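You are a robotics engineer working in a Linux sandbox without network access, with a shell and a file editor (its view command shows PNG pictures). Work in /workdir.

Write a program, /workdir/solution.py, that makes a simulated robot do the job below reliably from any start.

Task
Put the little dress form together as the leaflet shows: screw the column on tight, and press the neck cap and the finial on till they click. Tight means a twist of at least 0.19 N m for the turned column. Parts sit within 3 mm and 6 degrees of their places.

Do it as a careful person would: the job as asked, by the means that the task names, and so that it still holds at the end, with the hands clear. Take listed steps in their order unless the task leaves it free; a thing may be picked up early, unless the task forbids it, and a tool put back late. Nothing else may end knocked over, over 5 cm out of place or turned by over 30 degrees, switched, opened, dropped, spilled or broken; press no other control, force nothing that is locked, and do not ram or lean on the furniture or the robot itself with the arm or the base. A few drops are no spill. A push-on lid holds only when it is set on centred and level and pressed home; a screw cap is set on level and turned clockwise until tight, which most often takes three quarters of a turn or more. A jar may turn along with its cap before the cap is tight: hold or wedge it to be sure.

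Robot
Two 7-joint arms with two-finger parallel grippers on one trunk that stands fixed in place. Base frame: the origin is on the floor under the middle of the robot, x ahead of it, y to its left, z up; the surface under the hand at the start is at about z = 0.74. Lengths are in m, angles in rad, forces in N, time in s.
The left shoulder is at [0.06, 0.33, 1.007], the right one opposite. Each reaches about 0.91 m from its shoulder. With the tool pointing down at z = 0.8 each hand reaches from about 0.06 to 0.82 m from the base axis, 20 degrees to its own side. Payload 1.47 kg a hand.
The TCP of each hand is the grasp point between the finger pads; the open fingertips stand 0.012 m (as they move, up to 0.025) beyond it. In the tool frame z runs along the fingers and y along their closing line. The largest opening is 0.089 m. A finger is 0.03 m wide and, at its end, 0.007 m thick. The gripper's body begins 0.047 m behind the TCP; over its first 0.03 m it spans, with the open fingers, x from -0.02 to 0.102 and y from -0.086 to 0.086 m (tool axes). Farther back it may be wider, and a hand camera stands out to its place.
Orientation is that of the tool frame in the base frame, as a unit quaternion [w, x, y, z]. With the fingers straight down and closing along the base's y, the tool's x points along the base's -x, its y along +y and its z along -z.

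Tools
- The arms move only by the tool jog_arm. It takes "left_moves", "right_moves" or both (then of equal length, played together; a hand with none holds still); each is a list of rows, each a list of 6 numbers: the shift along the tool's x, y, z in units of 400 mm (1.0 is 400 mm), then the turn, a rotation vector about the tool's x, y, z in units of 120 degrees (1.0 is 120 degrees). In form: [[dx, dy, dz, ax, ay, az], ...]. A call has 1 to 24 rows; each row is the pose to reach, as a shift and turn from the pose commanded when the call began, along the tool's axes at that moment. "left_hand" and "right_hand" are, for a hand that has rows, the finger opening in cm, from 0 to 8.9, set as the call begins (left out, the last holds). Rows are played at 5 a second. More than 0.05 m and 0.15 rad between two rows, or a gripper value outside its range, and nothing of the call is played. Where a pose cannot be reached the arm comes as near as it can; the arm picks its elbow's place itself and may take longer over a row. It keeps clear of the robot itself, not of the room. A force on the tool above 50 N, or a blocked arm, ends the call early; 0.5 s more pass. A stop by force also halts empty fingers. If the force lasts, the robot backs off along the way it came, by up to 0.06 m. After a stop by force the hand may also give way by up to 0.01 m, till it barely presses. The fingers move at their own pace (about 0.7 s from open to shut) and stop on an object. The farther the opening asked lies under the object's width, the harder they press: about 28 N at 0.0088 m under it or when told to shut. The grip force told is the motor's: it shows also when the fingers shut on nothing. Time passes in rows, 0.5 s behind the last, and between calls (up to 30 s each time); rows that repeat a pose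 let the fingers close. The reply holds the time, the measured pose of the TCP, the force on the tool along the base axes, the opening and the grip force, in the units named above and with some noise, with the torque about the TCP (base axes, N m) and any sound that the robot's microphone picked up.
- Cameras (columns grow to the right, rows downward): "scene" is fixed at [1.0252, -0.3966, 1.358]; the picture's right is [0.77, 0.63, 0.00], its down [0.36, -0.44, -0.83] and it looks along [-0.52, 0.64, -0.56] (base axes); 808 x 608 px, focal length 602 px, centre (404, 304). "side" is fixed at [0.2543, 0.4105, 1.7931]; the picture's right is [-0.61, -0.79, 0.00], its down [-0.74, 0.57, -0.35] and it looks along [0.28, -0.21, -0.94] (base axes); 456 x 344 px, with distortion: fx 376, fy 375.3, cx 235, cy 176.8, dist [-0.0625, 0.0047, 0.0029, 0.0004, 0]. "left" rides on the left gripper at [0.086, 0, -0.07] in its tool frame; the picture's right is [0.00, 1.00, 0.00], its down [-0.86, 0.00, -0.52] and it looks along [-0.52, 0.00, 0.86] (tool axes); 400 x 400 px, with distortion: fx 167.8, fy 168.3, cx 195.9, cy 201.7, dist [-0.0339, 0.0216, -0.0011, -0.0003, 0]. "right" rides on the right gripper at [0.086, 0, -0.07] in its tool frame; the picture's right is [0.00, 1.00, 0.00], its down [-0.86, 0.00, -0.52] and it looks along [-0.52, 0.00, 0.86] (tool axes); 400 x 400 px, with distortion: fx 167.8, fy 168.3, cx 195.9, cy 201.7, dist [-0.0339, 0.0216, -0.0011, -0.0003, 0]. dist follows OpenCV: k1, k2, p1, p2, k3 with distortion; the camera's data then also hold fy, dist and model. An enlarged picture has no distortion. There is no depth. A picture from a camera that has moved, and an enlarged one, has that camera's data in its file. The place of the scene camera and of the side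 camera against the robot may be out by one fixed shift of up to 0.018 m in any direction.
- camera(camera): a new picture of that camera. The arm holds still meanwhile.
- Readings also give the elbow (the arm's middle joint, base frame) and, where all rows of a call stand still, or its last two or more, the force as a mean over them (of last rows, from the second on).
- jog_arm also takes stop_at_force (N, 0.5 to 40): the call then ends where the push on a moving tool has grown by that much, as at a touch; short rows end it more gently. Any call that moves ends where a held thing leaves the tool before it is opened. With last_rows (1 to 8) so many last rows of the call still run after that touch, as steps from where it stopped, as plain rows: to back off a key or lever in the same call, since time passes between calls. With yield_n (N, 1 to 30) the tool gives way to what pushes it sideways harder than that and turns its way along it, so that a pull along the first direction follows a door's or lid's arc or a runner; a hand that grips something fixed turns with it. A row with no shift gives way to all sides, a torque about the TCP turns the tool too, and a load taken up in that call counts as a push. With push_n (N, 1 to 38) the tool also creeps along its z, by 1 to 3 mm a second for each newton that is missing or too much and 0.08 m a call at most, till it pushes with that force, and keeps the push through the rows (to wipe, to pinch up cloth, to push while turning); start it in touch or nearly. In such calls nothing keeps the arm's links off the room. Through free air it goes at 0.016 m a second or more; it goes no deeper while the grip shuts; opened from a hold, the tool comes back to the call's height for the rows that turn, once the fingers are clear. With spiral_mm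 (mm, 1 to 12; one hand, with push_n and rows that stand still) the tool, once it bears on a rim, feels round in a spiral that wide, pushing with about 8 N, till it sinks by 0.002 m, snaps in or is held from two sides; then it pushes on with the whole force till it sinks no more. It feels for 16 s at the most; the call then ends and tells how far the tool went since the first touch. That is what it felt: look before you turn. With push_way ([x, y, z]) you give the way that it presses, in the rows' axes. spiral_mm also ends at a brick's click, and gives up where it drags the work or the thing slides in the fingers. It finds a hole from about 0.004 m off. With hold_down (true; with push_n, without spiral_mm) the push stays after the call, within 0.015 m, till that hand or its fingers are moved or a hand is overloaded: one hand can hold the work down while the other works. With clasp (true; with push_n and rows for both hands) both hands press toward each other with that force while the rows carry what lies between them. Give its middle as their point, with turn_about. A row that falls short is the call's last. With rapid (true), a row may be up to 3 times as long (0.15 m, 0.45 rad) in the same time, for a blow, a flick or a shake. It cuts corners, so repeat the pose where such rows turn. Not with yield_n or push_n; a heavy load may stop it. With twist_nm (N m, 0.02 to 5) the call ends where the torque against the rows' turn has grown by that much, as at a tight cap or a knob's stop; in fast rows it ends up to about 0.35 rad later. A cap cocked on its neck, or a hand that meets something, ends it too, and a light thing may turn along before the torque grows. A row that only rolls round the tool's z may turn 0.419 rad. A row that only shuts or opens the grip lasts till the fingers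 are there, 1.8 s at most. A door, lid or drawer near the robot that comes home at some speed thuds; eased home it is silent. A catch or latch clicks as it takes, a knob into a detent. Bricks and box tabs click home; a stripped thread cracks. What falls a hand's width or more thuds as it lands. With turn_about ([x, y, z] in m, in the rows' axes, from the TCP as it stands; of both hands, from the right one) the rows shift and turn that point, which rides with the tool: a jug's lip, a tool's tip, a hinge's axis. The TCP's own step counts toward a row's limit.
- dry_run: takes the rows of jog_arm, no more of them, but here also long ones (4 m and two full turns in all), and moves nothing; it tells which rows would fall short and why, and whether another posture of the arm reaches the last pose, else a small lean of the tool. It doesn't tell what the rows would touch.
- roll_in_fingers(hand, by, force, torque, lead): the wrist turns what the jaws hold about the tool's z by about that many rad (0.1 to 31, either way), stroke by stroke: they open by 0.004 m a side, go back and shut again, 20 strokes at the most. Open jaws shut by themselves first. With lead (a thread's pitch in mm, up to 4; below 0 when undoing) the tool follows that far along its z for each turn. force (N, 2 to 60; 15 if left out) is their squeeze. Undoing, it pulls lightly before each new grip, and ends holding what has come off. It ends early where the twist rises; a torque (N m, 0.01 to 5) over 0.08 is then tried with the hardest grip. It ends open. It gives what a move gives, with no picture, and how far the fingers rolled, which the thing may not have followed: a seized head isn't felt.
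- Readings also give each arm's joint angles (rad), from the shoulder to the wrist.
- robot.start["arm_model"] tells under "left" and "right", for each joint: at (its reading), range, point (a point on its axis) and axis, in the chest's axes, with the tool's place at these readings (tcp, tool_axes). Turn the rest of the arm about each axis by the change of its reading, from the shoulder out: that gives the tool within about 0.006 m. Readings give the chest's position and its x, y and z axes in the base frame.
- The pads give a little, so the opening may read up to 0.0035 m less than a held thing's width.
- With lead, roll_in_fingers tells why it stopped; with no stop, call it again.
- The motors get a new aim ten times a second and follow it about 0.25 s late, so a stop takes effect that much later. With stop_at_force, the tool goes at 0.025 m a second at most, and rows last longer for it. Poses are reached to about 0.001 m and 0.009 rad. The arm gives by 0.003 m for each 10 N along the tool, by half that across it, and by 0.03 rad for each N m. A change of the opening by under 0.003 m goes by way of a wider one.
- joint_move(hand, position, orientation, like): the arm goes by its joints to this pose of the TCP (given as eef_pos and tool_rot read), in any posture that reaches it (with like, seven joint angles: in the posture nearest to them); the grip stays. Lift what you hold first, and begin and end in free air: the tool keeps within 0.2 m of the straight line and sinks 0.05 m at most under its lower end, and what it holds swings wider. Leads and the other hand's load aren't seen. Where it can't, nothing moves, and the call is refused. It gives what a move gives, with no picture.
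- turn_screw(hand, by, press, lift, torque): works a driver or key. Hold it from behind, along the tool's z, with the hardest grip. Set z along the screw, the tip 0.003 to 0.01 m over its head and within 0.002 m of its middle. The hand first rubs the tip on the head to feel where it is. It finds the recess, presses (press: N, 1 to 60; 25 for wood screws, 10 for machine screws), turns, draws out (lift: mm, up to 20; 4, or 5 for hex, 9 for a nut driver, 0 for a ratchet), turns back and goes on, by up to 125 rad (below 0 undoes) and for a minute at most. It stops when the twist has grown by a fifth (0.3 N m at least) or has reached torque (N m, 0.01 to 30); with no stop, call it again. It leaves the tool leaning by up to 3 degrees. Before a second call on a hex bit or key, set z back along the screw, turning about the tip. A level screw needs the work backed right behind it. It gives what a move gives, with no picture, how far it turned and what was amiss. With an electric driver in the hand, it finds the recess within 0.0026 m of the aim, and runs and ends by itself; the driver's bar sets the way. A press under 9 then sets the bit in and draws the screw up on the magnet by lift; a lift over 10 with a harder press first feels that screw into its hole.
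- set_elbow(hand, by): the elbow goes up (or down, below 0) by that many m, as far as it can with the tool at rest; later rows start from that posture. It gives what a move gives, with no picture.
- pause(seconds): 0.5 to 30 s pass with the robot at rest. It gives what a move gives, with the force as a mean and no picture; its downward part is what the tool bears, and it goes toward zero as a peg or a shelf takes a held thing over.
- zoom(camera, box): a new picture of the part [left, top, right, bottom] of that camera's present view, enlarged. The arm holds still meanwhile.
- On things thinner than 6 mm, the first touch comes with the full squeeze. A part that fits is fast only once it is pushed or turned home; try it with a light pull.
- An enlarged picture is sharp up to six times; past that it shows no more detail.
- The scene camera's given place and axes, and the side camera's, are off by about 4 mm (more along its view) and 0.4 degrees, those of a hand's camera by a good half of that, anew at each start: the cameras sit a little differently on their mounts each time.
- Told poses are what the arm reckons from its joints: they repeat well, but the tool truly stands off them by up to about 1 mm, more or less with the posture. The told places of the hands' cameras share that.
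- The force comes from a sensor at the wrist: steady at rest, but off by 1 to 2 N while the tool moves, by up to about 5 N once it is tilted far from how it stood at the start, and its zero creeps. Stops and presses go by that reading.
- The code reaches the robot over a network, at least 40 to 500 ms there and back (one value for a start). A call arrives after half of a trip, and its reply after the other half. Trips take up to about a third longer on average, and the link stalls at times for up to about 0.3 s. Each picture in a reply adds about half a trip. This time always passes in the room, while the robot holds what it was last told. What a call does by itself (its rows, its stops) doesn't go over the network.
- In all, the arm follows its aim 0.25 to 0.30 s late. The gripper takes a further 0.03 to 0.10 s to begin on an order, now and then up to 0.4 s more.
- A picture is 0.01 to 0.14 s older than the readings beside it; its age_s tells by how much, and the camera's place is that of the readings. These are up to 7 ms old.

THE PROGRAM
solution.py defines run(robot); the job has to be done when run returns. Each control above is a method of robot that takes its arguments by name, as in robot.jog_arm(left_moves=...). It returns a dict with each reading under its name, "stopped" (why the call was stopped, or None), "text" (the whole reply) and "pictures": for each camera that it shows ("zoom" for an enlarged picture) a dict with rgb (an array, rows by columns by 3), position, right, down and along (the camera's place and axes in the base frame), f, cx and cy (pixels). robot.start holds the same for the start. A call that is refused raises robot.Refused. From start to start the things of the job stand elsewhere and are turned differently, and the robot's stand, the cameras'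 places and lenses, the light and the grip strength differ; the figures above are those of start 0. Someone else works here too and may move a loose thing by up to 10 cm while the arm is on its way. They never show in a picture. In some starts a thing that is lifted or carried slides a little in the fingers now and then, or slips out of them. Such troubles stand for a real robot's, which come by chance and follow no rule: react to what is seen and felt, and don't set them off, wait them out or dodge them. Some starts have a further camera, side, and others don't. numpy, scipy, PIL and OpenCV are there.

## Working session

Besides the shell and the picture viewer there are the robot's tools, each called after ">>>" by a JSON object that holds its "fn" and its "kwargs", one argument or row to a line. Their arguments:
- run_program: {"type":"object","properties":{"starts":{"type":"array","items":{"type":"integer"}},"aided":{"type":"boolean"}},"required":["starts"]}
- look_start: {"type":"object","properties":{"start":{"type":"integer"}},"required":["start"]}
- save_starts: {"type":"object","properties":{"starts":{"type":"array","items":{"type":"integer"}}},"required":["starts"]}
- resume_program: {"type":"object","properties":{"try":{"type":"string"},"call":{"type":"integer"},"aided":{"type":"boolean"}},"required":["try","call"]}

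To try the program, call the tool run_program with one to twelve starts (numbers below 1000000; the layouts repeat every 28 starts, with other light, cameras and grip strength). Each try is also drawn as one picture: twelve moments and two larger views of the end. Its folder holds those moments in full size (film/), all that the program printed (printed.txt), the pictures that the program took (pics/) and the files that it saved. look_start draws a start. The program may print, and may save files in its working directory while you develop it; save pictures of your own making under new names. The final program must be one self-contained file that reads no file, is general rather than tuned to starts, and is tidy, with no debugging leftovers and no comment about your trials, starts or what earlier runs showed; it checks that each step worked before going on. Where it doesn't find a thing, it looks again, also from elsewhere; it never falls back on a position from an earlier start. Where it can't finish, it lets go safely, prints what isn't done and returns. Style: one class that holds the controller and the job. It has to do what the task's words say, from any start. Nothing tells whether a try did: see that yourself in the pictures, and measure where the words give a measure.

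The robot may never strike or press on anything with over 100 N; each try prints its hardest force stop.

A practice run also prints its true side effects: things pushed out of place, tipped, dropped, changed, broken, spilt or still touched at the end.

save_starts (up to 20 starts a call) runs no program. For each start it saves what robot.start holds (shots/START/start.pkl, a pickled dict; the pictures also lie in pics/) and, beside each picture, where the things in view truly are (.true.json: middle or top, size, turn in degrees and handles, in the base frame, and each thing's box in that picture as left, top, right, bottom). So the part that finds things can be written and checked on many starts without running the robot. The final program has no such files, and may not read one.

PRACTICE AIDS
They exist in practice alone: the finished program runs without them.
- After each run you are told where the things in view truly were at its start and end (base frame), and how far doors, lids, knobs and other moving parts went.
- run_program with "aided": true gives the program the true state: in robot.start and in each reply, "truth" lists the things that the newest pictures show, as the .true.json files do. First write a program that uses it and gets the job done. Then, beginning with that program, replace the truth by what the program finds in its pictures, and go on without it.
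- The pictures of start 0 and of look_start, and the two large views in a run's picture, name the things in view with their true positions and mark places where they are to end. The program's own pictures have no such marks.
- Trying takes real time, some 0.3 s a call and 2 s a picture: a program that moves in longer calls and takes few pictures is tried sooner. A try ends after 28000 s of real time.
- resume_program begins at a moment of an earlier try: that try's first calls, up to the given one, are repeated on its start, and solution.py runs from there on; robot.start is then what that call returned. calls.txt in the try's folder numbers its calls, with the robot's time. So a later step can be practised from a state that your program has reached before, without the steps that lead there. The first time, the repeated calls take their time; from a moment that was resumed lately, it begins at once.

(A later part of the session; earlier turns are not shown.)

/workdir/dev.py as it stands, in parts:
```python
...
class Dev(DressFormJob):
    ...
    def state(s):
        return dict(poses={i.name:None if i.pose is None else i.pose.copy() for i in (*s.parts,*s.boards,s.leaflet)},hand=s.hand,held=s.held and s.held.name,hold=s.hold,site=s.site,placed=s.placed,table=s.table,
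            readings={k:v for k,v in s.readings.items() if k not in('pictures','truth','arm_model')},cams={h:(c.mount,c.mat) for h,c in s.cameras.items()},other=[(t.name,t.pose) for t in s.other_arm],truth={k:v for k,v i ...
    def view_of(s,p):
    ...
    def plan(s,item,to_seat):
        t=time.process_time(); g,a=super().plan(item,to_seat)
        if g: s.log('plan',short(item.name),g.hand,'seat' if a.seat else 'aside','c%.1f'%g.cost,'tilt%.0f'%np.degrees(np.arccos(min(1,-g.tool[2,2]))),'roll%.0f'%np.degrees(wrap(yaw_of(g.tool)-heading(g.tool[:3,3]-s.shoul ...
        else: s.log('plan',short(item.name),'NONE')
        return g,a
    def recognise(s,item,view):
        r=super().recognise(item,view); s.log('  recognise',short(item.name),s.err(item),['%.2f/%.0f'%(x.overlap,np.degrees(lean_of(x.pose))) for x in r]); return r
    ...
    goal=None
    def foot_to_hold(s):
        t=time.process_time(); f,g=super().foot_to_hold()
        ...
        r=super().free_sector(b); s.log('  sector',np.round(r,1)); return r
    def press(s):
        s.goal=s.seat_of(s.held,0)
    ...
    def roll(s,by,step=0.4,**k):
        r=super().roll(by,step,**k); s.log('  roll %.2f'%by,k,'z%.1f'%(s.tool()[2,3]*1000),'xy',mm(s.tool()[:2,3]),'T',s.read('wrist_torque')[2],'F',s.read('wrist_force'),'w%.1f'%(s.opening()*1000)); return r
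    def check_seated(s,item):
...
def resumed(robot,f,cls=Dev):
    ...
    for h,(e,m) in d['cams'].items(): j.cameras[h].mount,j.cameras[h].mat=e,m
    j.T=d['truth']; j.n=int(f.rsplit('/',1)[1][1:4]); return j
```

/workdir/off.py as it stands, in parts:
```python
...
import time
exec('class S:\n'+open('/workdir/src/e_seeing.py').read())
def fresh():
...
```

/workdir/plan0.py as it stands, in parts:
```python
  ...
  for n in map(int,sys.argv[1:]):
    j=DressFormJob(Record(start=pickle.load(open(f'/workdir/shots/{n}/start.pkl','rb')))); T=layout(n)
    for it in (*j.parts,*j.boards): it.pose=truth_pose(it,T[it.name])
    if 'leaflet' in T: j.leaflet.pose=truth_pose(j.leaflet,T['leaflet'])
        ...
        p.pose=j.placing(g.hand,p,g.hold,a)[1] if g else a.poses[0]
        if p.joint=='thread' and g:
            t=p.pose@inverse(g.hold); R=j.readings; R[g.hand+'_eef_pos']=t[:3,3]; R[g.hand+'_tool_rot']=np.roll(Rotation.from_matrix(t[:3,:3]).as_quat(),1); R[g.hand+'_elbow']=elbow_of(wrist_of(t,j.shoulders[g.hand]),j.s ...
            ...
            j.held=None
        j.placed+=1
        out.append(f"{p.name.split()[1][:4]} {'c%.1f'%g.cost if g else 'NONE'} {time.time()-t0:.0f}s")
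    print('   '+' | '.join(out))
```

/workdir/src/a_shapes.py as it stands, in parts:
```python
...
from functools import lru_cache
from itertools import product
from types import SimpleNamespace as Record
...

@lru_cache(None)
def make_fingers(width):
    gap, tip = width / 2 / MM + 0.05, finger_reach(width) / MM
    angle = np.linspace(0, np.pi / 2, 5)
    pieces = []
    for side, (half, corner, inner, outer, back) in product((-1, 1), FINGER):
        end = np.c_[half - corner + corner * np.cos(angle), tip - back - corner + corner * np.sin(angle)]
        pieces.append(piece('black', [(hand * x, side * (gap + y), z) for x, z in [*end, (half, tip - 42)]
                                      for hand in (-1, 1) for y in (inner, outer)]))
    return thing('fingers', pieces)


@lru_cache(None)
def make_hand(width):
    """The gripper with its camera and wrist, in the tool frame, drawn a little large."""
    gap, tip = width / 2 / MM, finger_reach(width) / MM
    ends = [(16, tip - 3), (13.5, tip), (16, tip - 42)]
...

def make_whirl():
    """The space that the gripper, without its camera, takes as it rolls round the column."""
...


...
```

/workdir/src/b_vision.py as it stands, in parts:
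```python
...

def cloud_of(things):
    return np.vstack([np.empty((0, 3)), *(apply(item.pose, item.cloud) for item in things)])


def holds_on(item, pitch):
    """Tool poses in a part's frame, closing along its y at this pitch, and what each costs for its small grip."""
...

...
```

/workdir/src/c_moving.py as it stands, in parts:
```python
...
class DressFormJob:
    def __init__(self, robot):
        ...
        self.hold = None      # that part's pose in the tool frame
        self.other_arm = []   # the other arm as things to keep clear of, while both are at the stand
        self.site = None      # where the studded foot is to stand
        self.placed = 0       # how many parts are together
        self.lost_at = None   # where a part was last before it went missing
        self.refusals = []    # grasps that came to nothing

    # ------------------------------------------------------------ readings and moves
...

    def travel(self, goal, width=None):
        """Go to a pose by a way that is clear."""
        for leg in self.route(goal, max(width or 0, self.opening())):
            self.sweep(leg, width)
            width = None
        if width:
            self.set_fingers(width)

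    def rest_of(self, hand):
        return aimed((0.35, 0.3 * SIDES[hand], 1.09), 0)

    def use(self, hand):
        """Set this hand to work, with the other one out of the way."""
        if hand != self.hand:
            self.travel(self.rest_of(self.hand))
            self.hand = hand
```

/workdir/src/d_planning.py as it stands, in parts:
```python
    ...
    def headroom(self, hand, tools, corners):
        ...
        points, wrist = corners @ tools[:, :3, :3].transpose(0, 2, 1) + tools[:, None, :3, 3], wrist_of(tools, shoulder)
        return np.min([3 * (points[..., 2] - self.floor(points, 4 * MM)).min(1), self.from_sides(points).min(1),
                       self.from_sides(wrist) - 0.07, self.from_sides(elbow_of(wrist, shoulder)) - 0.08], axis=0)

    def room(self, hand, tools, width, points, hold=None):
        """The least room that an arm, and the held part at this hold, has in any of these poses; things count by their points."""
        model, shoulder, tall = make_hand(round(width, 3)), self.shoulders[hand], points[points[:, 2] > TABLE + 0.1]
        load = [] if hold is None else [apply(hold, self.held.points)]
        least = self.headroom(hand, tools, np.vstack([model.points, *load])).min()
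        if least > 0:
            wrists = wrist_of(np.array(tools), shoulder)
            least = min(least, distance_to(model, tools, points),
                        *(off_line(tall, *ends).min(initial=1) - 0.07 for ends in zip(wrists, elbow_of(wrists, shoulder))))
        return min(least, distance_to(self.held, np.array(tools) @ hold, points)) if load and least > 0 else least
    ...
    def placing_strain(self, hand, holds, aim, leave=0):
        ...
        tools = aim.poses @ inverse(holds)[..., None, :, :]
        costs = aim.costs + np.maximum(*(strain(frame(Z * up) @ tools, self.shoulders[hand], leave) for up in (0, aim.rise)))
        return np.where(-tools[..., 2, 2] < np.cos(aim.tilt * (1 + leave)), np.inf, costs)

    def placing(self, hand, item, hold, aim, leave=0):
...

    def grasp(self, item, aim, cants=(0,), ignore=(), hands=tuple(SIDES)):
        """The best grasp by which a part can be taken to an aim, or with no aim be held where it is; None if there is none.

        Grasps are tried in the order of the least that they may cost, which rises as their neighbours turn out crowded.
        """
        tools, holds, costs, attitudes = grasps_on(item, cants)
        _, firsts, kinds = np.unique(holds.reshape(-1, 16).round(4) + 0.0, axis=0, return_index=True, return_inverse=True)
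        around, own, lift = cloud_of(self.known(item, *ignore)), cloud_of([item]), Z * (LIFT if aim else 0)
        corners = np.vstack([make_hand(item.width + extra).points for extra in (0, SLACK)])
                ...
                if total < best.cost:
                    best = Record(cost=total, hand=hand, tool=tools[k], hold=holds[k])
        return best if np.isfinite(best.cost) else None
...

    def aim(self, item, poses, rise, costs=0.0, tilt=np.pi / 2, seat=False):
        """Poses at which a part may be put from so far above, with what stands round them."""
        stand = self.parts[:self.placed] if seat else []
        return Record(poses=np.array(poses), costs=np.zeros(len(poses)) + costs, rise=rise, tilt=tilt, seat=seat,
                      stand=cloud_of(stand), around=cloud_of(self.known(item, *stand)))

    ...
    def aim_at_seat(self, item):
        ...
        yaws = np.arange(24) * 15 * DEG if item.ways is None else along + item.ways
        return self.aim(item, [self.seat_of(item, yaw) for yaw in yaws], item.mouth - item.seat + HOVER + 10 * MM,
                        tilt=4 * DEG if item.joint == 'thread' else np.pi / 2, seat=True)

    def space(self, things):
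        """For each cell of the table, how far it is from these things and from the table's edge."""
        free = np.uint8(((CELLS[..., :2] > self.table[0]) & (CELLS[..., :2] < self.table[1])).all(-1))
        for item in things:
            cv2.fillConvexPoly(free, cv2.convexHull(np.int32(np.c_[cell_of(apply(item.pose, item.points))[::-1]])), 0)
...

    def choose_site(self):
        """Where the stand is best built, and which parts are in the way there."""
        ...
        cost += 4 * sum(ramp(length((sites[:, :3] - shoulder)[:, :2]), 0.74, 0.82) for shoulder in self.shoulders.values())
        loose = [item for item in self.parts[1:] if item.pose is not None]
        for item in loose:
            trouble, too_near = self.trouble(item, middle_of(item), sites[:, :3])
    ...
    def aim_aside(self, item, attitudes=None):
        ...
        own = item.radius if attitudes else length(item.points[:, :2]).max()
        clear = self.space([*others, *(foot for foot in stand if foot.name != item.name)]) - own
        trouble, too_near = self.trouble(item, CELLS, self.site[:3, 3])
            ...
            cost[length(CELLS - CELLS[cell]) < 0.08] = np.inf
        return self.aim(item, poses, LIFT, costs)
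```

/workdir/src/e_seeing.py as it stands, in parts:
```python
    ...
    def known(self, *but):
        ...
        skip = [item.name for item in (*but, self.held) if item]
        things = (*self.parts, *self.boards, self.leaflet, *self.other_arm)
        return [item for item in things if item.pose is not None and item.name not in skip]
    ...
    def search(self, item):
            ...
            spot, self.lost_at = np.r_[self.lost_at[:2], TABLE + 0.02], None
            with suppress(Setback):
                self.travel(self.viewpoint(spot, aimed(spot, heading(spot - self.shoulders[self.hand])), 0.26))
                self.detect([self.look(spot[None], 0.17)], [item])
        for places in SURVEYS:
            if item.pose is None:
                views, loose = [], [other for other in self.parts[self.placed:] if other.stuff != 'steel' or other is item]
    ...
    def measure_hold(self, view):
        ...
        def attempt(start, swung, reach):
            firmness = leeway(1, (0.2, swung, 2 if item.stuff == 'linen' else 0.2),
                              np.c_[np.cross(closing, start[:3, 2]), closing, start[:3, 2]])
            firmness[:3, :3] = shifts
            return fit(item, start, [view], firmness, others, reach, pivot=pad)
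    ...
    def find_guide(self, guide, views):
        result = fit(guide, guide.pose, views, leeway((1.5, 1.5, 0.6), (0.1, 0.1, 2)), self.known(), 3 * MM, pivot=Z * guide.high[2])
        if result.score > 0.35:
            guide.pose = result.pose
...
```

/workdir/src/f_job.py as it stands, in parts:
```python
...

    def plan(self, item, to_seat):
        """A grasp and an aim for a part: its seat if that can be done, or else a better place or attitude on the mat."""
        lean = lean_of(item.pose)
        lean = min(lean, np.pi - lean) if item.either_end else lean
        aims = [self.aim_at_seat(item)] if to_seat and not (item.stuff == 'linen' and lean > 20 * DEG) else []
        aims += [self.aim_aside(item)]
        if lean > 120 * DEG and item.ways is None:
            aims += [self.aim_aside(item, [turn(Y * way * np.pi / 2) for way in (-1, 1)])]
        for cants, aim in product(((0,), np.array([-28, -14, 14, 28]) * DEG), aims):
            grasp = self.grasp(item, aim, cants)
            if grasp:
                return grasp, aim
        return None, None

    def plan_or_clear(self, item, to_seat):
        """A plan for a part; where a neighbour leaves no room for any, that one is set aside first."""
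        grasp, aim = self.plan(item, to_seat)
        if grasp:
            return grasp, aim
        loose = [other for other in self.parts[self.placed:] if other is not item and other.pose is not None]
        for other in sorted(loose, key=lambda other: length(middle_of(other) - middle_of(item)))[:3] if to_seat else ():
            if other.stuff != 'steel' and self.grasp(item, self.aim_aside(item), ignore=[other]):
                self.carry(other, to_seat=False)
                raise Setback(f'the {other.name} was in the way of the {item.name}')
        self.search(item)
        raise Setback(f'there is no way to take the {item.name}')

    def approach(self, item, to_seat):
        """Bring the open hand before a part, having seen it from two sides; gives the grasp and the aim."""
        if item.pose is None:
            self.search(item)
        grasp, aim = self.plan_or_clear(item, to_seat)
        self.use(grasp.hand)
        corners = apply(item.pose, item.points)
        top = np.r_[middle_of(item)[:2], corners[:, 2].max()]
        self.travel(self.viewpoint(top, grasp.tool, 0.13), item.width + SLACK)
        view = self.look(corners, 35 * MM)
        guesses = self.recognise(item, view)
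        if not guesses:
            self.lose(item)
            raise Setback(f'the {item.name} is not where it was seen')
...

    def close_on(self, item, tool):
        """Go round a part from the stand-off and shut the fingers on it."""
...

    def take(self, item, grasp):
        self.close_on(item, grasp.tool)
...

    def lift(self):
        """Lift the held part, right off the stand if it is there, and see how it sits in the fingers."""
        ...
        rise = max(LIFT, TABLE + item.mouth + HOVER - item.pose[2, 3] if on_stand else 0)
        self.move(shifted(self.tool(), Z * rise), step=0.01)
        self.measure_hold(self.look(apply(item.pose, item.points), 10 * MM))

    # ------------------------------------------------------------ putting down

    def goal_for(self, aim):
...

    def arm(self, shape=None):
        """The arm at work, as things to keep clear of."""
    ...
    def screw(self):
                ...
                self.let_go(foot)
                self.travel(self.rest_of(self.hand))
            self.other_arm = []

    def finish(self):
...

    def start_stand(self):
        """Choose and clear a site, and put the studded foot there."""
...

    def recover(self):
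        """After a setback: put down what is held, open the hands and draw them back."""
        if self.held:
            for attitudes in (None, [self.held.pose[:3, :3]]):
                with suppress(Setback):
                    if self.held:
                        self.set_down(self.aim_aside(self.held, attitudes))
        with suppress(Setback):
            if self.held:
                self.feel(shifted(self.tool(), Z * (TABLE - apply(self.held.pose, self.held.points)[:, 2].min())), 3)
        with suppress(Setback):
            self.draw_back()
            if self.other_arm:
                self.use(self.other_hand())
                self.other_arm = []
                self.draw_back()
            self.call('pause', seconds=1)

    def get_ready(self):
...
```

View /workdir/tmp/m.png

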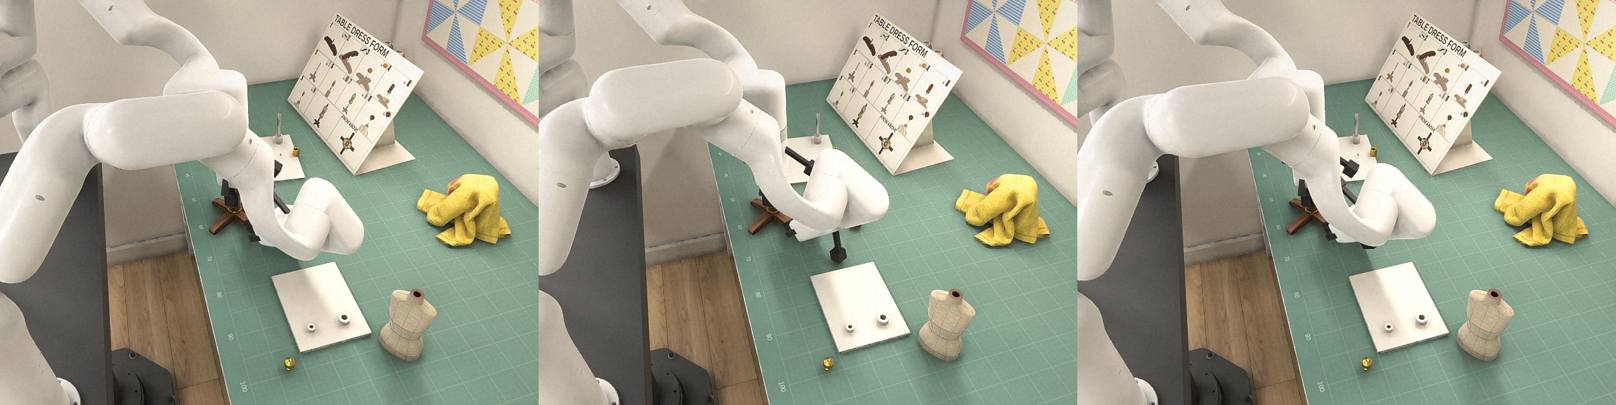

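```bash
cd /workdir && cp -r src tmp/src_v2 && python - <<'EOF'
import re
def sub(f,a,b,n=1):
    s=open(f).read(); assert s.count(a)>=1,(f,a); assert n==0 or s.count(a)==n,(f,a,s.count(a)); open(f,'w').write(s.replace(a,b))
def between(f,a,b,new):
    s=open(f).read(); i=s.index(a); k=s.index(b,i) if b else len(s); open(f,'w').write(s[:i]+new+s[k:])
A,B,C,D,E,F=['src/'+n for n in('a_shapes.py','b_vision.py','c_moving.py','d_planning.py','e_seeing.py','f_job.py')]
sub(A,'from itertools import product','from itertools import permutations, product')
between(A,'def make_whirl():',None,'''@lru_cache(None)
def make_body(width):
    """The gripper as a thing to keep clear of; with no width, the space that it takes as it rolls, without its camera."""
    whirl = thing('hand', [lathe('white', (52, -290), (70, -150), (72, -36), (36, 25))])
    return skinned(posed(make_hand(width), None) if width else whirl)


@lru_cache(None)
def make_forearm():
    ball = unit(np.array([way for way in product((-1.0, 0, 1), repeat=3) if any(way)])) * 60
    return skinned(thing('forearm', [piece('white', [ball, ball + 351 * Z])]))


def make_arm(tool, width, wrist, elbow):
    return [posed(make_body(width), tool), posed(make_forearm(), frame(wrist, turn(swing(Z, elbow - wrist))))]
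''')
between(B,'def holds_on(item, pitch):',None,'''# The frame in which a foot that lies on its side is gripped, and its grips there.
SIDEWAYS = frame(13 * MM * Z, turn(X * np.pi / 2))
SIDE_GRIPS = [grip(-8, 8, out) for out in (-32, 32)]


def holds_on(item, pitch, sideways):
    """Tool poses in a grip's frame, closing along its y at this pitch, and what each costs for its small grip."""
    if (pitch, sideways) not in item.holds:
        grips, cloud = (SIDE_GRIPS, apply(inverse(SIDEWAYS), item.cloud)) if sideways else (item.grips, item.cloud)
        axes, tip, tools, costs = turn(Y * pitch) @ np.diag([-1, 1, -1]), finger_reach(item.width), [], []
        for line, aside, depth in product(grips, (0, -5, 5, -10, 10), (-4, -1, 1, 2.5, 4, 6, 8, 11, 15, 20)):
            middle = line.mean(0)
            tool = frame(middle - axes @ (aside * MM, 0, tip - depth * MM), axes)
            x, _, z = ((line - tool[:3, 3]) @ axes).T
            inside = np.minimum(14.8 * MM - abs(x), tip - 1.1 * MM - z)
            pad = ramp(inside, 0, 1.5 * MM).mean() * length(line[-1] - line[0])
            if pad > 3 * MM and distance_to(make_hand(item.width + 5 * MM), [tool], cloud) > 1.2 * MM:
                lever = abs(middle[0]) / 0.1 + 0.3 * (middle[0] * axes[0, 0] > 0)
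                tools.append(tool)
                costs.append(8 * MM / pad + abs(aside) / 25 + abs(depth) / 80 + lever)
        item.holds[pitch, sideways] = np.reshape(tools, (-1, 4, 4)), np.array(costs)
    return item.holds[pitch, sideways]


def is_foot(item):
    return item.name.endswith('foot')


def grasps_on(item, cants):
    """All grasps from above: tool pose, hold, cost, and a number for the tool's attitude.

    Cant is a tilt across the pads that the part gives way to.
    """
    poses = [item.pose, item.pose @ turned(frame(), X * np.pi, item.centre)][:1 + item.either_end]
    spins = (0, np.pi) if is_foot(item) else heading(item.pose[2]) + np.arange(24) * 15 * DEG
    found = [(np.empty((0, 4, 4)), np.empty((0, 4, 4)), [], [])]
    for pose, spin, sideways in product(poses, spins, range(1 + is_foot(item))):
        base = spun(pose @ SIDEWAYS if sideways else pose, spin)
        own = frame() if item.ways is None else inverse(pose) @ base
        for pitch, cant in product(np.arange(-180, 180, 7.5) * DEG, cants):
            if base[2, :3] @ (np.sin(pitch) * np.cos(cant), -np.sin(cant), np.cos(pitch) * np.cos(cant)) > 0.48:
                holds, costs = holds_on(item, pitch, sideways)
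                axis = base[:3, :3] @ (np.cos(pitch), 0, -np.sin(pitch))
                tools = turned(base, axis * cant, apply(pose, item.grips[0].mean(0) * Z)) @ holds
                costs = costs + 3 * abs(cant) + 2 * tools[:, 2, 1] ** 2
                found.append((tools, inverse(own @ holds), costs, np.full(len(costs), len(found))))
    return map(np.concatenate, zip(*found))
''')
sub(C,"        self.other_arm = []   # the other arm as things to keep clear of, while both are at the stand\n","")
sub(C,"        self.placed = 0       # how many parts are together\n","        self.placed = 0       # how many parts are together\n        self.tight = False    # whether the column has been screwed tight\n        self.reserved = []    # room that nothing is to be set down in\n")
between(C,'    def travel(self, goal, width=None):',None,'''    def travel(self, goal, width=None):
        """Go to a pose by a way that is clear; a held part may have slid, so it comes down the last of it by feel."""
        legs = self.route(goal, max(width or 0, self.opening()))
        for leg in legs:
            gently = self.held and leg is legs[-1] and self.tool()[2, 3] > goal[2, 3] + 8 * MM
            self.sweep(leg[:-1] if gently else leg, width)
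            width = None
            if gently and self.feel(goal, 6, step=5 * MM):
                self.move(shifted(self.tool(), Z * 8 * MM))
        if width:
            self.set_fingers(width)

    def rest_of(self, hand):
        return aimed((0.35, 0.3 * SIDES[hand], 1.09), 0)

    def resting(self, hand):
        return length((self.tool(hand) - self.rest_of(hand))[:3, 3]) < 0.02

    def park(self):
        self.travel(self.rest_of(self.hand))

    def use(self, hand):
        """Set this hand to work, with the other one out of the way."""
        if hand != self.hand:
            self.park()
            self.hand = hand

    @contextmanager
    def other_hand_at_work(self):
        """The hand at work stays as it is, with what it holds, while the other one does something."""
        held, self.held, self.hand = self.held, None, self.other_hand()
        try:
            yield
        finally:
            self.held, self.hand = held, self.other_hand()

    def other_arm(self):
        """The other arm as things to keep clear of, unless it is at rest."""
        hand = self.other_hand()
        if self.resting(hand):
            return []
        tool, width = self.tool(hand), max(round(float(self.read('grip_width', hand)), 2), 0.01)
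        return make_arm(tool, width, wrist_of(tool, self.shoulders[hand]), self.read('elbow', hand))
''')
sub(D,"""        model, shoulder, tall = make_hand(round(width, 3)), self.shoulders[hand], points[points[:, 2] > TABLE + 0.1]
""","""        model, shoulder = make_hand(round(width, 3)), self.shoulders[hand]
""")
sub(D,"""            wrists = wrist_of(np.array(tools), shoulder)
""","""            wrists = wrist_of(np.array(tools), shoulder)
            tall = points[points[:, 2] > wrists[:, 2].min() - 0.1]
""")
sub(D,"""self.from_sides(points).min(1),
                       self.from_sides(wrist) - 0.07,""","""self.from_sides(points).min(1), wrist[:, 2] - TABLE - 0.08,
                       self.from_sides(wrist) - 0.07,""")
sub(D,"def grasp(self, item, aim, cants=(0,), ignore=(), hands=tuple(SIDES)):","def grasp(self, item, aim, cants=(0,), hands=tuple(SIDES), things=None):")
sub(D,"""        Grasps are tried in the order of the least that they may cost, which rises as their neighbours turn out crowded.
""","""        It keeps clear of the given things, or else of all that are known. Grasps are tried in the order of the least
        that they may cost, which rises as their neighbours turn out crowded.
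""")
sub(D,"around, own, lift = cloud_of(self.known(item, *ignore)), cloud_of([item]), Z * (LIFT if aim else 0)","around, own, lift = cloud_of(things or self.known(item)), cloud_of([item]), Z * (LIFT if aim else 0)")
sub(D,"best = Record(cost=total, hand=hand, tool=tools[k], hold=holds[k])","best = Record(cost=total, item=item, aim=aim, hand=hand, tool=tools[k], hold=holds[k])")
sub(D,"""    def aim(self, item, poses, rise, costs=0.0, tilt=np.pi / 2, seat=False):
        \"\"\"Poses at which a part may be put from so far above, with what stands round them.\"\"\"
        stand = self.parts[:self.placed] if seat else []
        return Record(poses=np.array(poses), costs=np.zeros(len(poses)) + costs, rise=rise, tilt=tilt, seat=seat,
""","""    def aim(self, kind, item, poses, rise, costs=0.0, tilt=np.pi / 2):
        \"\"\"Poses at which a part may be put from so far above, with what stands round them.\"\"\"
        stand = self.parts[:self.placed] if kind == 'seat' else []
        return Record(kind=kind, poses=np.array(poses), costs=np.zeros(len(poses)) + costs, rise=rise, tilt=tilt,
""")
sub(D,"""        return self.aim(item, [self.seat_of(item, yaw) for yaw in yaws], item.mouth - item.seat + HOVER + 10 * MM,
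                        tilt=4 * DEG if item.joint == 'thread' else np.pi / 2, seat=True)""","""        return self.aim('seat', item, [self.seat_of(item, yaw) for yaw in yaws], item.mouth - item.seat + HOVER + 10 * MM)""")
sub(D,"rise, costs=0.0, tilt=np.pi / 2):","rise, costs=0.0):")
sub(D,"rise=rise, tilt=tilt,","rise=rise,")
sub(D,"""        costs = aim.costs + np.maximum(*(strain(frame(Z * up) @ tools, self.shoulders[hand], leave) for up in (0, aim.rise)))
        return np.where(-tools[..., 2, 2] < np.cos(aim.tilt * (1 + leave)), np.inf, costs)
""","""        return aim.costs + np.maximum(*(strain(frame(Z * up) @ tools, self.shoulders[hand], leave) for up in (0, aim.rise)))
""")
sub(D,"""        loose = [item for item in self.parts[1:] if item.pose is not None]
""","""        cost += 2 * ramp(self.lane_widths(sites[:, :3], ways), 70 * MM, 40 * MM)
        loose = [item for item in self.parts[1:] if item.pose is not None]
""")
sub(D,"""    def choose_site(self):""","""    def lane_widths(self, sites, ways):
        \"\"\"For each site, the most room to either side that a hand has as it reaches for one of the feet, which point these ways.\"\"\"
        posts = [posed(Record(points=post.points), board.pose) for board in self.boards if board.pose is not None
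                 for post in board.pieces[1:]]
        space = self.space([item for item in (*self.parts[4:], *posts, self.leaflet) if item.pose is not None], edges=False)
        outward = np.stack([np.cos(ways), np.sin(ways), 0 * ways], -1)
        widths = np.min([space[cell_of(sites[:, None] + outward * out)] for out in (0.12, 0.16, 0.2, 0.24)], axis=0)
        wrists = sites[:, None] + outward * 0.27
        usable = [(length(wrists - shoulder) < 0.62) & (outward[..., 1] * shoulder[1] > 0.1) for shoulder in self.shoulders.values()]
        return (widths * np.any(usable, axis=0)).max(1)

    def choose_site(self):""")
sub(D,"""    def space(self, things):
        \"\"\"For each cell of the table, how far it is from these things and from the table's edge.\"\"\"
        free = np.uint8(((CELLS[..., :2] > self.table[0]) & (CELLS[..., :2] < self.table[1])).all(-1))
""","""    def space(self, things, edges=True):
        \"\"\"For each cell of the table, how far it is from these things and from the table's edges.\"\"\"
        free = np.uint8(((CELLS[..., :2] > self.table[0]) & (CELLS[..., :2] < self.table[1])).all(-1) | (not edges))
""")
sub(D,"clear = self.space([*others, *(foot for foot in stand if foot.name != item.name)]) - own","clear = self.space([*others, *self.reserved, *(foot for foot in stand if foot.name != item.name)]) - own")
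sub(D,"        return self.aim(item, poses, LIFT, costs)\n","""        return self.aim('mat', item, poses, LIFT, costs)

    def aim_in_air(self, foot, hand):
        \"\"\"Poses, half way through a quarter turn about its length, in which this hand can hold out a foot to the other.\"\"\"
        points, poses, costs = cloud_of(self.known(foot)), [], []
        rolls = (135, -135) if lean_of(foot.pose) > 135 * DEG else (45, -45)
        for x, y, yaw, roll in product((0.48, 0.55, 0.62), (-0.1, 0, 0.1), (0, 20, -20, 180, 160, 200), rolls):
            axes = turn(Z * yaw * DEG) @ turn(X * roll * DEG)
            if axes @ foot.pose[2, :3] @ unit(Z + Y * SIDES[hand]) > 0.85:
                height = points[length(points[:, :2] - (x, y)) < 0.2, 2].max(initial=TABLE) + 0.06
                poses.append(frame((x, y, height), axes))
                costs.append(8 * (height - TABLE) + 3 * abs(y) + 4 * abs(x - 0.5) + 2 * ramp(x - self.table[0, 0], 0.12, 0.05))
        return self.aim('air', foot, poses, 0, costs) if poses else None
""")
sub(E,"things = (*self.parts, *self.boards, self.leaflet, *self.other_arm)","things = (*self.parts, *self.boards, self.leaflet, *self.other_arm())")
sub(E,"""            firmness = leeway(1, (0.2, swung, 2 if item.stuff == 'linen' else 0.2),
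                              np.c_[np.cross(closing, start[:3, 2]), closing, start[:3, 2]])
""","""            spin, axis = (2, start[:3, 2]) if item.stuff == 'linen' else (0.2, tool[:3, 2])
            firmness = leeway(1, (0.2, swung, spin), np.c_[np.cross(closing, axis), closing, axis])
""")
sub(E,"""        result = fit(guide, guide.pose, views, leeway((1.5, 1.5, 0.6), (0.1, 0.1, 2)), self.known(), 3 * MM, pivot=Z * guide.high[2])
""","""        spread = (1.5, 1.5, 0.6 if self.tight or not guide.joint else 2)
        result = fit(guide, guide.pose, views, leeway(spread, (0.1, 0.1, 2)), self.known(), 3 * MM, pivot=Z * guide.high[2])
""")
between(F,'    def plan(self, item, to_seat):','    def close_on(','''    def plan(self, item, to_seat):
        """A grasp that takes a part to its seat if that can be done, or else to a better place or attitude; or None."""
        lean = lean_of(item.pose)
        lean = min(lean, np.pi - lean) if item.either_end else lean
        if is_foot(item) and (abs(item.pose[2, 1]) > 0.7 or lean > 135 * DEG):
            aims = {hand: self.aim_in_air(item, hand) for hand in SIDES}
            return cheapest(self.grasp(item, aim, hands=[hand]) for hand, aim in aims.items() if aim)
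        aims = [self.aim_at_seat(item)] if to_seat and not (item.stuff == 'linen' and lean > 20 * DEG) else []
        aims += [self.aim_aside(item)]
        if lean > 120 * DEG and item.ways is None:
            aims += [self.aim_aside(item, [turn(Y * way * np.pi / 2) for way in (-1, 1)])]
        grasps = (self.grasp(item, aim, cants) for cants, aim in product(((0,), np.array([-28, -14, 14, 28]) * DEG), aims))
        return next(filter(None, grasps), None)

    def neighbours(self, item):
        """The loose parts nearest to a part, which could be set aside."""
        loose = [other for other in self.parts[self.placed:] if other is not item and other.pose is not None and other.stuff != 'steel']
        return sorted(loose, key=lambda other: length(middle_of(other) - middle_of(item)))[:4]

    def plan_or_clear(self, item, to_seat):
        """A plan for a part; where a neighbour leaves no room for any, that one is set aside first."""
        grasp = self.plan(item, to_seat)
        if grasp:
            return grasp
        for other in self.neighbours(item) if to_seat or is_foot(item) else ():
            pose, other.pose = other.pose, None
            grasp, other.pose = self.plan(item, False), pose
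            if grasp:
                self.make_way(other, grasp)
        self.search(item)
        raise Setback(f'there is no way to take the {item.name}')

    def make_way(self, other, grasp):
        """Set aside a part that is in the way of a grasp; the step then begins anew."""
        self.reserved = [posed(make_hand(grasp.item.width + SLACK), grasp.tool)]
        try:
            self.carry(other, to_seat=False)
        finally:
            self.reserved = []
        raise Setback(f'the {other.name} was in the way of the {grasp.item.name}')

    def approach(self, item, to_seat):
        """Bring the open hand before a part, having seen it from two sides; gives the grasp, or None if plans have changed."""
        if item.pose is None:
            self.search(item)
        grasp = self.plan_or_clear(item, to_seat)
        self.use(grasp.hand)
        corners = apply(item.pose, item.points)
        top = np.r_[middle_of(item)[:2], corners[:, 2].max()]
        self.travel(self.viewpoint(top, grasp.tool, 0.13), item.width + SLACK)
        view = self.look(corners, 35 * MM)
        guesses = self.recognise(item, view)
        if not guesses:
            self.lose(item)
            raise Setback(f'the {item.name} is not where it was seen')
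        self.touch_up(view, but=item)
        grasp = self.plan_or_clear(item, to_seat)
        if grasp.hand != self.hand:
            return None
        self.travel(backed(grasp.tool, STANDOFF))
        before = item.pose
        if not self.confirm(item, guesses, [view, self.look(apply(item.pose, item.points), 8 * MM)]):
            return None
        grasp.tool = item.pose @ inverse(before) @ grasp.tool
        return grasp

''')
between(F,'    def take(self, item, grasp):','    def lift(self):','''    def take(self, grasp):
        self.close_on(grasp.item, grasp.tool)
        miss = inverse(self.tool()) @ grasp.tool
        self.held, self.hold = grasp.item, frame(miss[:3, 3] * (1, 0, 1), turn(turn_of(miss) * Y)) @ grasp.hold
        self.held.pose = self.tool() @ self.hold

    def check_hold(self):
        self.measure_hold(self.look(apply(self.held.pose, self.held.points), 10 * MM))

''')
sub(F,"""        self.move(shifted(self.tool(), Z * rise), step=0.01)
        self.measure_hold(self.look(apply(item.pose, item.points), 10 * MM))
""","""        self.move(shifted(self.tool(), Z * rise), step=0.01)
        self.check_hold()

    def hand_over(self, aim):
        """Pass the held foot to the other hand, which gives it the rest of a quarter turn; gives that hand's aim."""
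        foot, goal = self.held, self.goal_for(aim)
        self.travel(goal @ inverse(self.hold))
        self.check_hold()
        onward = self.aim_aside(foot, None if goal[2, 2] > 0 else [turn(X * way * np.pi / 2) for way in (-1, 1)])
        with self.other_hand_at_work():
            grasp = self.grasp(foot, onward, hands=[self.hand])
            if not grasp:
                raise Setback(f'the {self.hand} hand cannot take the {foot.name} over')
            self.travel(backed(grasp.tool, STANDOFF), foot.width + SLACK)
            self.take(grasp)
        with suppress(Setback):
            self.let_go(foot)
            self.park()
        self.hand, self.held = grasp.hand, foot
        self.check_hold()
        return onward
""")
sub(F,"""        with suppress(Setback):
            self.measure_hold(self.look(apply(item.pose, item.points), 10 * MM))
        if np.isfinite(strain(goal @ inverse(self.hold), self.shoulders[self.hand], leave=1)):
            self.move_exactly(shifted(goal, Z * 8 * MM) @ inverse(self.hold))
""","""        with suppress(Setback):
            self.check_hold()
        if np.isfinite(strain(goal @ inverse(self.hold), self.shoulders[self.hand], leave=1)):
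            self.move_exactly(shifted(goal, Z * HOVER) @ inverse(self.hold))
""")
between(F,'    def arm(self, shape=None):','    def start_stand(self):','''    def round_column(self, hand):
        """A hand's pose, upright round the column, in the middle of its roll."""
        place = apply(self.parts[3].pose, Z * (22 * MM + finger_reach(self.parts[3].width)))
        return aimed(place, heading(place - self.shoulders[hand]))

    def steadying_grasp(self, hands=tuple(SIDES), without=()):
        """The best grasp on a foot that leaves the other hand room to turn the column; None if there is none."""
        grasps = []
        for turner, holder in permutations(SIDES):
            tool, shoulder = self.round_column(turner), self.shoulders[turner]
            if holder in hands and np.isfinite(strain(backed(tool, STANDOFF), shoulder)):
                wrist = wrist_of(tool, shoulder)
                arm = make_arm(tool, None, wrist, elbow_of(wrist, shoulder))
                grasps += [self.grasp(foot, None, hands=[holder], things=self.known(foot, *without) + arm) for foot in self.parts[:2]]
        return cheapest(grasps)

    def hold_stand(self):
        """Take hold of a foot, if there is room for that or can be made; tells whether it is held."""
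        column, grasp = self.parts[3], self.steadying_grasp()
        for other in () if grasp else self.neighbours(column):
            if wish := self.steadying_grasp(without=[other]):
                self.make_way(other, wish)
        if grasp:
            self.use(grasp.hand)
            self.find_stand(column, grasp.tool)
            grasp = self.steadying_grasp([self.hand])
            if not grasp:
                raise Setback('the stand has turned')
            self.travel(backed(grasp.tool, STANDOFF), grasp.item.width + SLACK)
            self.close_on(grasp.item, grasp.tool)
        return bool(grasp)

    def free_sector(self):
        """The widest range of angles through which the hand may roll round the column."""
        tool, points = self.round_column(self.hand), cloud_of(self.known(*self.parts[:self.placed]))
        angles = np.arange(-24, 25) * 0.1
        free = [self.room(self.hand, [spun(tool, angle)], self.parts[3].width + 10 * MM, points) > 7 * MM for angle in angles]
        changes = np.flatnonzero(np.diff(np.r_[0, free, 0])).reshape(-1, 2)
        first, end = max(changes, key=np.ptp, default=(0, 1))
        if end - first < 6:
            raise Setback('there is no room to turn the column')
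        return angles[first], angles[end - 1]

    def stroke(self, sweep, push):
        """Turn the column on by one stroke, in small steps once it is snug; gives the twist that was reached."""
        zero, end, snug, best = self.read('wrist_torque')[2], self.stance()[5] - sweep, 0, 0
        while (left := self.stance()[5] - end) > 0.04 and best < TIGHT and snug < 25:
            if snug:
                self.roll(0.05, 0.03, **push)
                twist = abs(self.read('wrist_torque')[2] - zero)
                best, snug = max(best, twist), snug + 1 if twist > 0.07 else snug - 1
            else:
                snug = 6 * bool(self.roll(min(left, 3.4), 0.15, twist_nm=0.08, **push))
        if push:
            self.roll(0, push_n=1)
        return best

    def turn_tight(self, push):
        """Go round the column and turn it, stroke by stroke, till the twist is enough."""
        column, (back, on) = self.parts[3], self.free_sector()
        start = min(np.linspace(back, on, 7)[1:-1], key=lambda angle: -self.room(
            self.hand, [backed(spun(self.round_column(self.hand), angle), by) for by in (0, 0.04, 0.08, 0.12)],
            column.width + SLACK, cloud_of(self.other_arm())) + abs(angle) * MM)
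        above = self.find_stand(column, spun(self.round_column(self.hand), start))
        self.travel(backed(spun(self.round_column(self.hand), start), STANDOFF), column.width + SLACK)
        self.find_guide(column, [above, self.look(apply(column.pose, column.points), 8 * MM)])
        self.close_on(column, spun(self.round_column(self.hand), start))
        end, sweep, run, stalls = self.stance()[5] - on + start, on - start, 0, 0
        while (twist := self.stroke(sweep, push)) < (0.21 if stalls > 1 else TIGHT):
            run, stalls = run + sweep, stalls + (twist > 0.12)
            if run > 45 or stalls > 5:
                raise Setback('the column does not get tight')
            sweep = on - back
            self.set_fingers(column.width + 10 * MM)
            self.roll(self.stance()[5] - end - sweep)
            self.set_fingers(0)
        self.tight, column.pose = True, self.seat_of(column, 0)
        self.let_go(column)

    def screw(self):
        """Screw the column tight while the other hand holds a foot or, failing that, while pressing the stand down."""
        if not self.hold_stand():
            self.use(min(SIDES, key=lambda hand: length(self.shoulders[hand] - self.site[:3, 3])))
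            return self.turn_tight({'push_n': 22})
        with self.other_hand_at_work():
            self.turn_tight({})
            self.park()
        self.let_go(self.parts[0])

    def finish(self):
        """Let go of the part that has been lowered onto the stand, once it has clicked if it should."""
        item, seat = self.held, self.seat_of(self.held, heading(self.held.pose[:3, 0]))
        try:
            if item.joint == 'snap':
                self.press()
        finally:
            self.held, item.pose = None, shifted(seat, Z * (self.above(seat) if item.joint == 'thread' else 0))
        self.placed += bool(item.joint)
        self.let_go(item)
        if not item.joint:
            self.check_seated(item)
            self.placed += 1

    # ------------------------------------------------------------ the whole

    def carry(self, item, to_seat):
        """Take a part one stage on: to its seat, or to a place on the mat."""
        grasp = self.approach(item, to_seat)
        if not grasp:
            return
        if self.sits(item):
            if item.joint != 'snap':
                self.placed += 1
                return
            self.heard = ''
            self.take(grasp)
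            return self.finish()
        self.take(grasp)
        self.lift()
        if grasp.aim.kind != 'seat':
            self.set_down(self.hand_over(grasp.aim) if grasp.aim.kind == 'air' else grasp.aim)
        elif item.guide is None:
            self.set_down(grasp.aim)
            self.check_seated(item)
            self.placed += 1
        else:
            self.put_on()
            self.finish()

''')
between(F,'    def recover(self):','    def get_ready(self):','''    def recover(self):
        """After a setback: put down what is held, open the hands and draw them back."""
        both = not self.resting(self.other_hand())
        if both:
            with self.other_hand_at_work(), suppress(Setback):
                self.draw_back()
        for attitudes in (None, [self.held.pose[:3, :3]]) if self.held else ():
            with suppress(Setback):
                if self.held:
                    self.set_down(self.aim_aside(self.held, attitudes))
        with suppress(Setback):
            if self.held:
                self.feel(shifted(self.tool(), Z * (TABLE - apply(self.held.pose, self.held.points)[:, 2].min())), 3)
        with suppress(Setback):
            self.draw_back()
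            self.call('pause', seconds=1)
        for self.hand in 2 * self.hands() if both else ():
            with suppress(Setback):
                self.park()

''')
sub(F,"""            self.hand = hand
            self.travel(self.rest_of(hand))
""","""            self.hand = hand
            self.park()
""")
sub(F,"""        elif self.placed:
            self.carry(""","""        elif self.placed == 4 and not self.tight:
            self.screw()
        elif self.placed:
            self.carry(""")
sub(F,"""            self.travel(self.rest_of(self.hand))
        left = [item.name for item in self.parts[self.placed:]]
""","""            self.park()
        left = ['screwing the column tight'] * (not self.tight) + [item.name for item in self.parts[self.placed:]]
""")
sub(F,"""        while self.placed < len(self.parts) and tries[self.placed] < 12:
            tries[self.placed] += 1
""","""        while self.placed < len(self.parts) and tries[self.placed, self.tight] < 14:
            tries[self.placed, self.tight] += 1
""")
sub(B,"def cloud_of(things):",'''def cheapest(grasps):
    return min(filter(None, grasps), key=lambda grasp: grasp.cost, default=None)


def cloud_of(things):''')
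# dev
sub('dev.py',"other=[(t.name,t.pose) for t in s.other_arm],","tight=s.tight,")
sub('dev.py',"g,a=super().plan(item,to_seat)","g=super().plan(item,to_seat)")
sub('dev.py',"'seat' if a.seat else 'aside'","g.aim.kind")
sub('dev.py',"        return g,a\n","        return g\n")
between('dev.py','    def foot_to_hold(s):','    def press(s):','''    def steadying_grasp(s,*a,**k):
        t=time.process_time(); g=super().steadying_grasp(*a,**k)
        s.log('  holder',*((g.item.name,g.hand,'c%.1f'%g.cost,'tilt%.0f'%np.degrees(np.arccos(min(1,-g.tool[2,2]))),'camz%.2f'%g.tool[2,0],'tip',mm(apply(inverse(g.hold),Z*finger_reach(0.018)))) if g else ['NONE']),'cpu%.0f'%(time.process_time()-t)); return g
    def free_sector(s):
        r=super().free_sector(); s.log('  sector',np.round(r,1)); return r
''')
sub('dev.py',"    j.T=d['truth']; j.n=","    j.tight=d.get('tight',j.placed>4); j.T=d['truth']; j.n=")
sub('dev.py',"'w%.1f'%(s.opening()*1000)); return r","'w%.1f'%(s.opening()*1000),'oF',s.read('wrist_force',s.other_hand())); return r")
EOF
export OMP_NUM_THREADS=1 OPENBLAS_NUM_THREADS=1; python build.py && python - <<'EOF'
s=open('/workdir/plan0.py').read()
i=s.index("        if p.joint=='thread' and g:"); k=s.index("        j.placed+=1")
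s=s[:i]+s[k:]
s=s.replace("        j.placed+=1\n","""        j.placed+=1
        if p.joint=='thread':
            p.pose=shifted(p.pose,Z*0.004); h=j.steadying_grasp()
            if h: h.w=0.018; out.append('HOLD '+desc(j,h)+' cz%.1f'%h.tool[2,0])
            else: out.append('HOLD NONE '+str([o.name for o in j.neighbours(p) if j.steadying_grasp(without=[o])]))
""")
s=s.replace("T=layout(n)\n","T=layout(n); j.resting=lambda h:True\n")
open('/workdir/plan0.py','w').write(s)
EOF
(python plan0.py 0 1 2 3 4 5 6 > tmp/p1.txt 2>&1 &  python plan0.py 7 8 9 10 11 12 13 > tmp/p2.txt 2>&1; wait; cat tmp/p1.txt tmp/p2.txt | cut -c1-330)
```

```text
0 near 0.35 site [0.64  0.124] 60  aside [] 0.5s
Traceback (most recent call last):
  File "/workdir/plan0.py", line 42, in <module>
    p.pose=shifted(p.pose,Z*0.004); h=j.steadying_grasp()
                                      ^^^^^^^^^^^^^^^^^
AttributeError: 'DressFormJob' object has no attribute 'steadying_grasp'
7 near 0.41 site [0.504 0.044] 45  aside ['linen torso'] 0.4s
Traceback (most recent call last):
  File "/workdir/plan0.py", line 42, in <module>
    p.pose=shifted(p.pose,Z*0.004); h=j.steadying_grasp()
                                      ^^^^^^^^^^^^^^^^^
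AttributeError: 'DressFormJob' object has no attribute 'steadying_grasp'  File "<stdin>", line 283
    """Pass the held foot to the other hand, which gives it the rest of a quarter turn; gives that hand's aim."""
                                                                                                       ^
SyntaxError: unterminated string literal (detected at line 283)
```

```bash
ls -t /tmp/bash_jobs.$UID/ | head -3; d=/tmp/bash_jobs.$UID/$(ls -t /tmp/bash_jobs.$UID/ | sed -n 2p); ls -la $d; diff -rq /workdir/src /workdir/tmp/src_v2
```

```text
9c11d57a1cb2
total 12
drwx------ 3 agent agent 4096 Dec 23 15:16 .
drwxrwxrwt 4 root  root  4096 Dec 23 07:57 ..
drwx------ 2 agent agent 4096 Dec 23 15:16 9c11d57a1cb2
```

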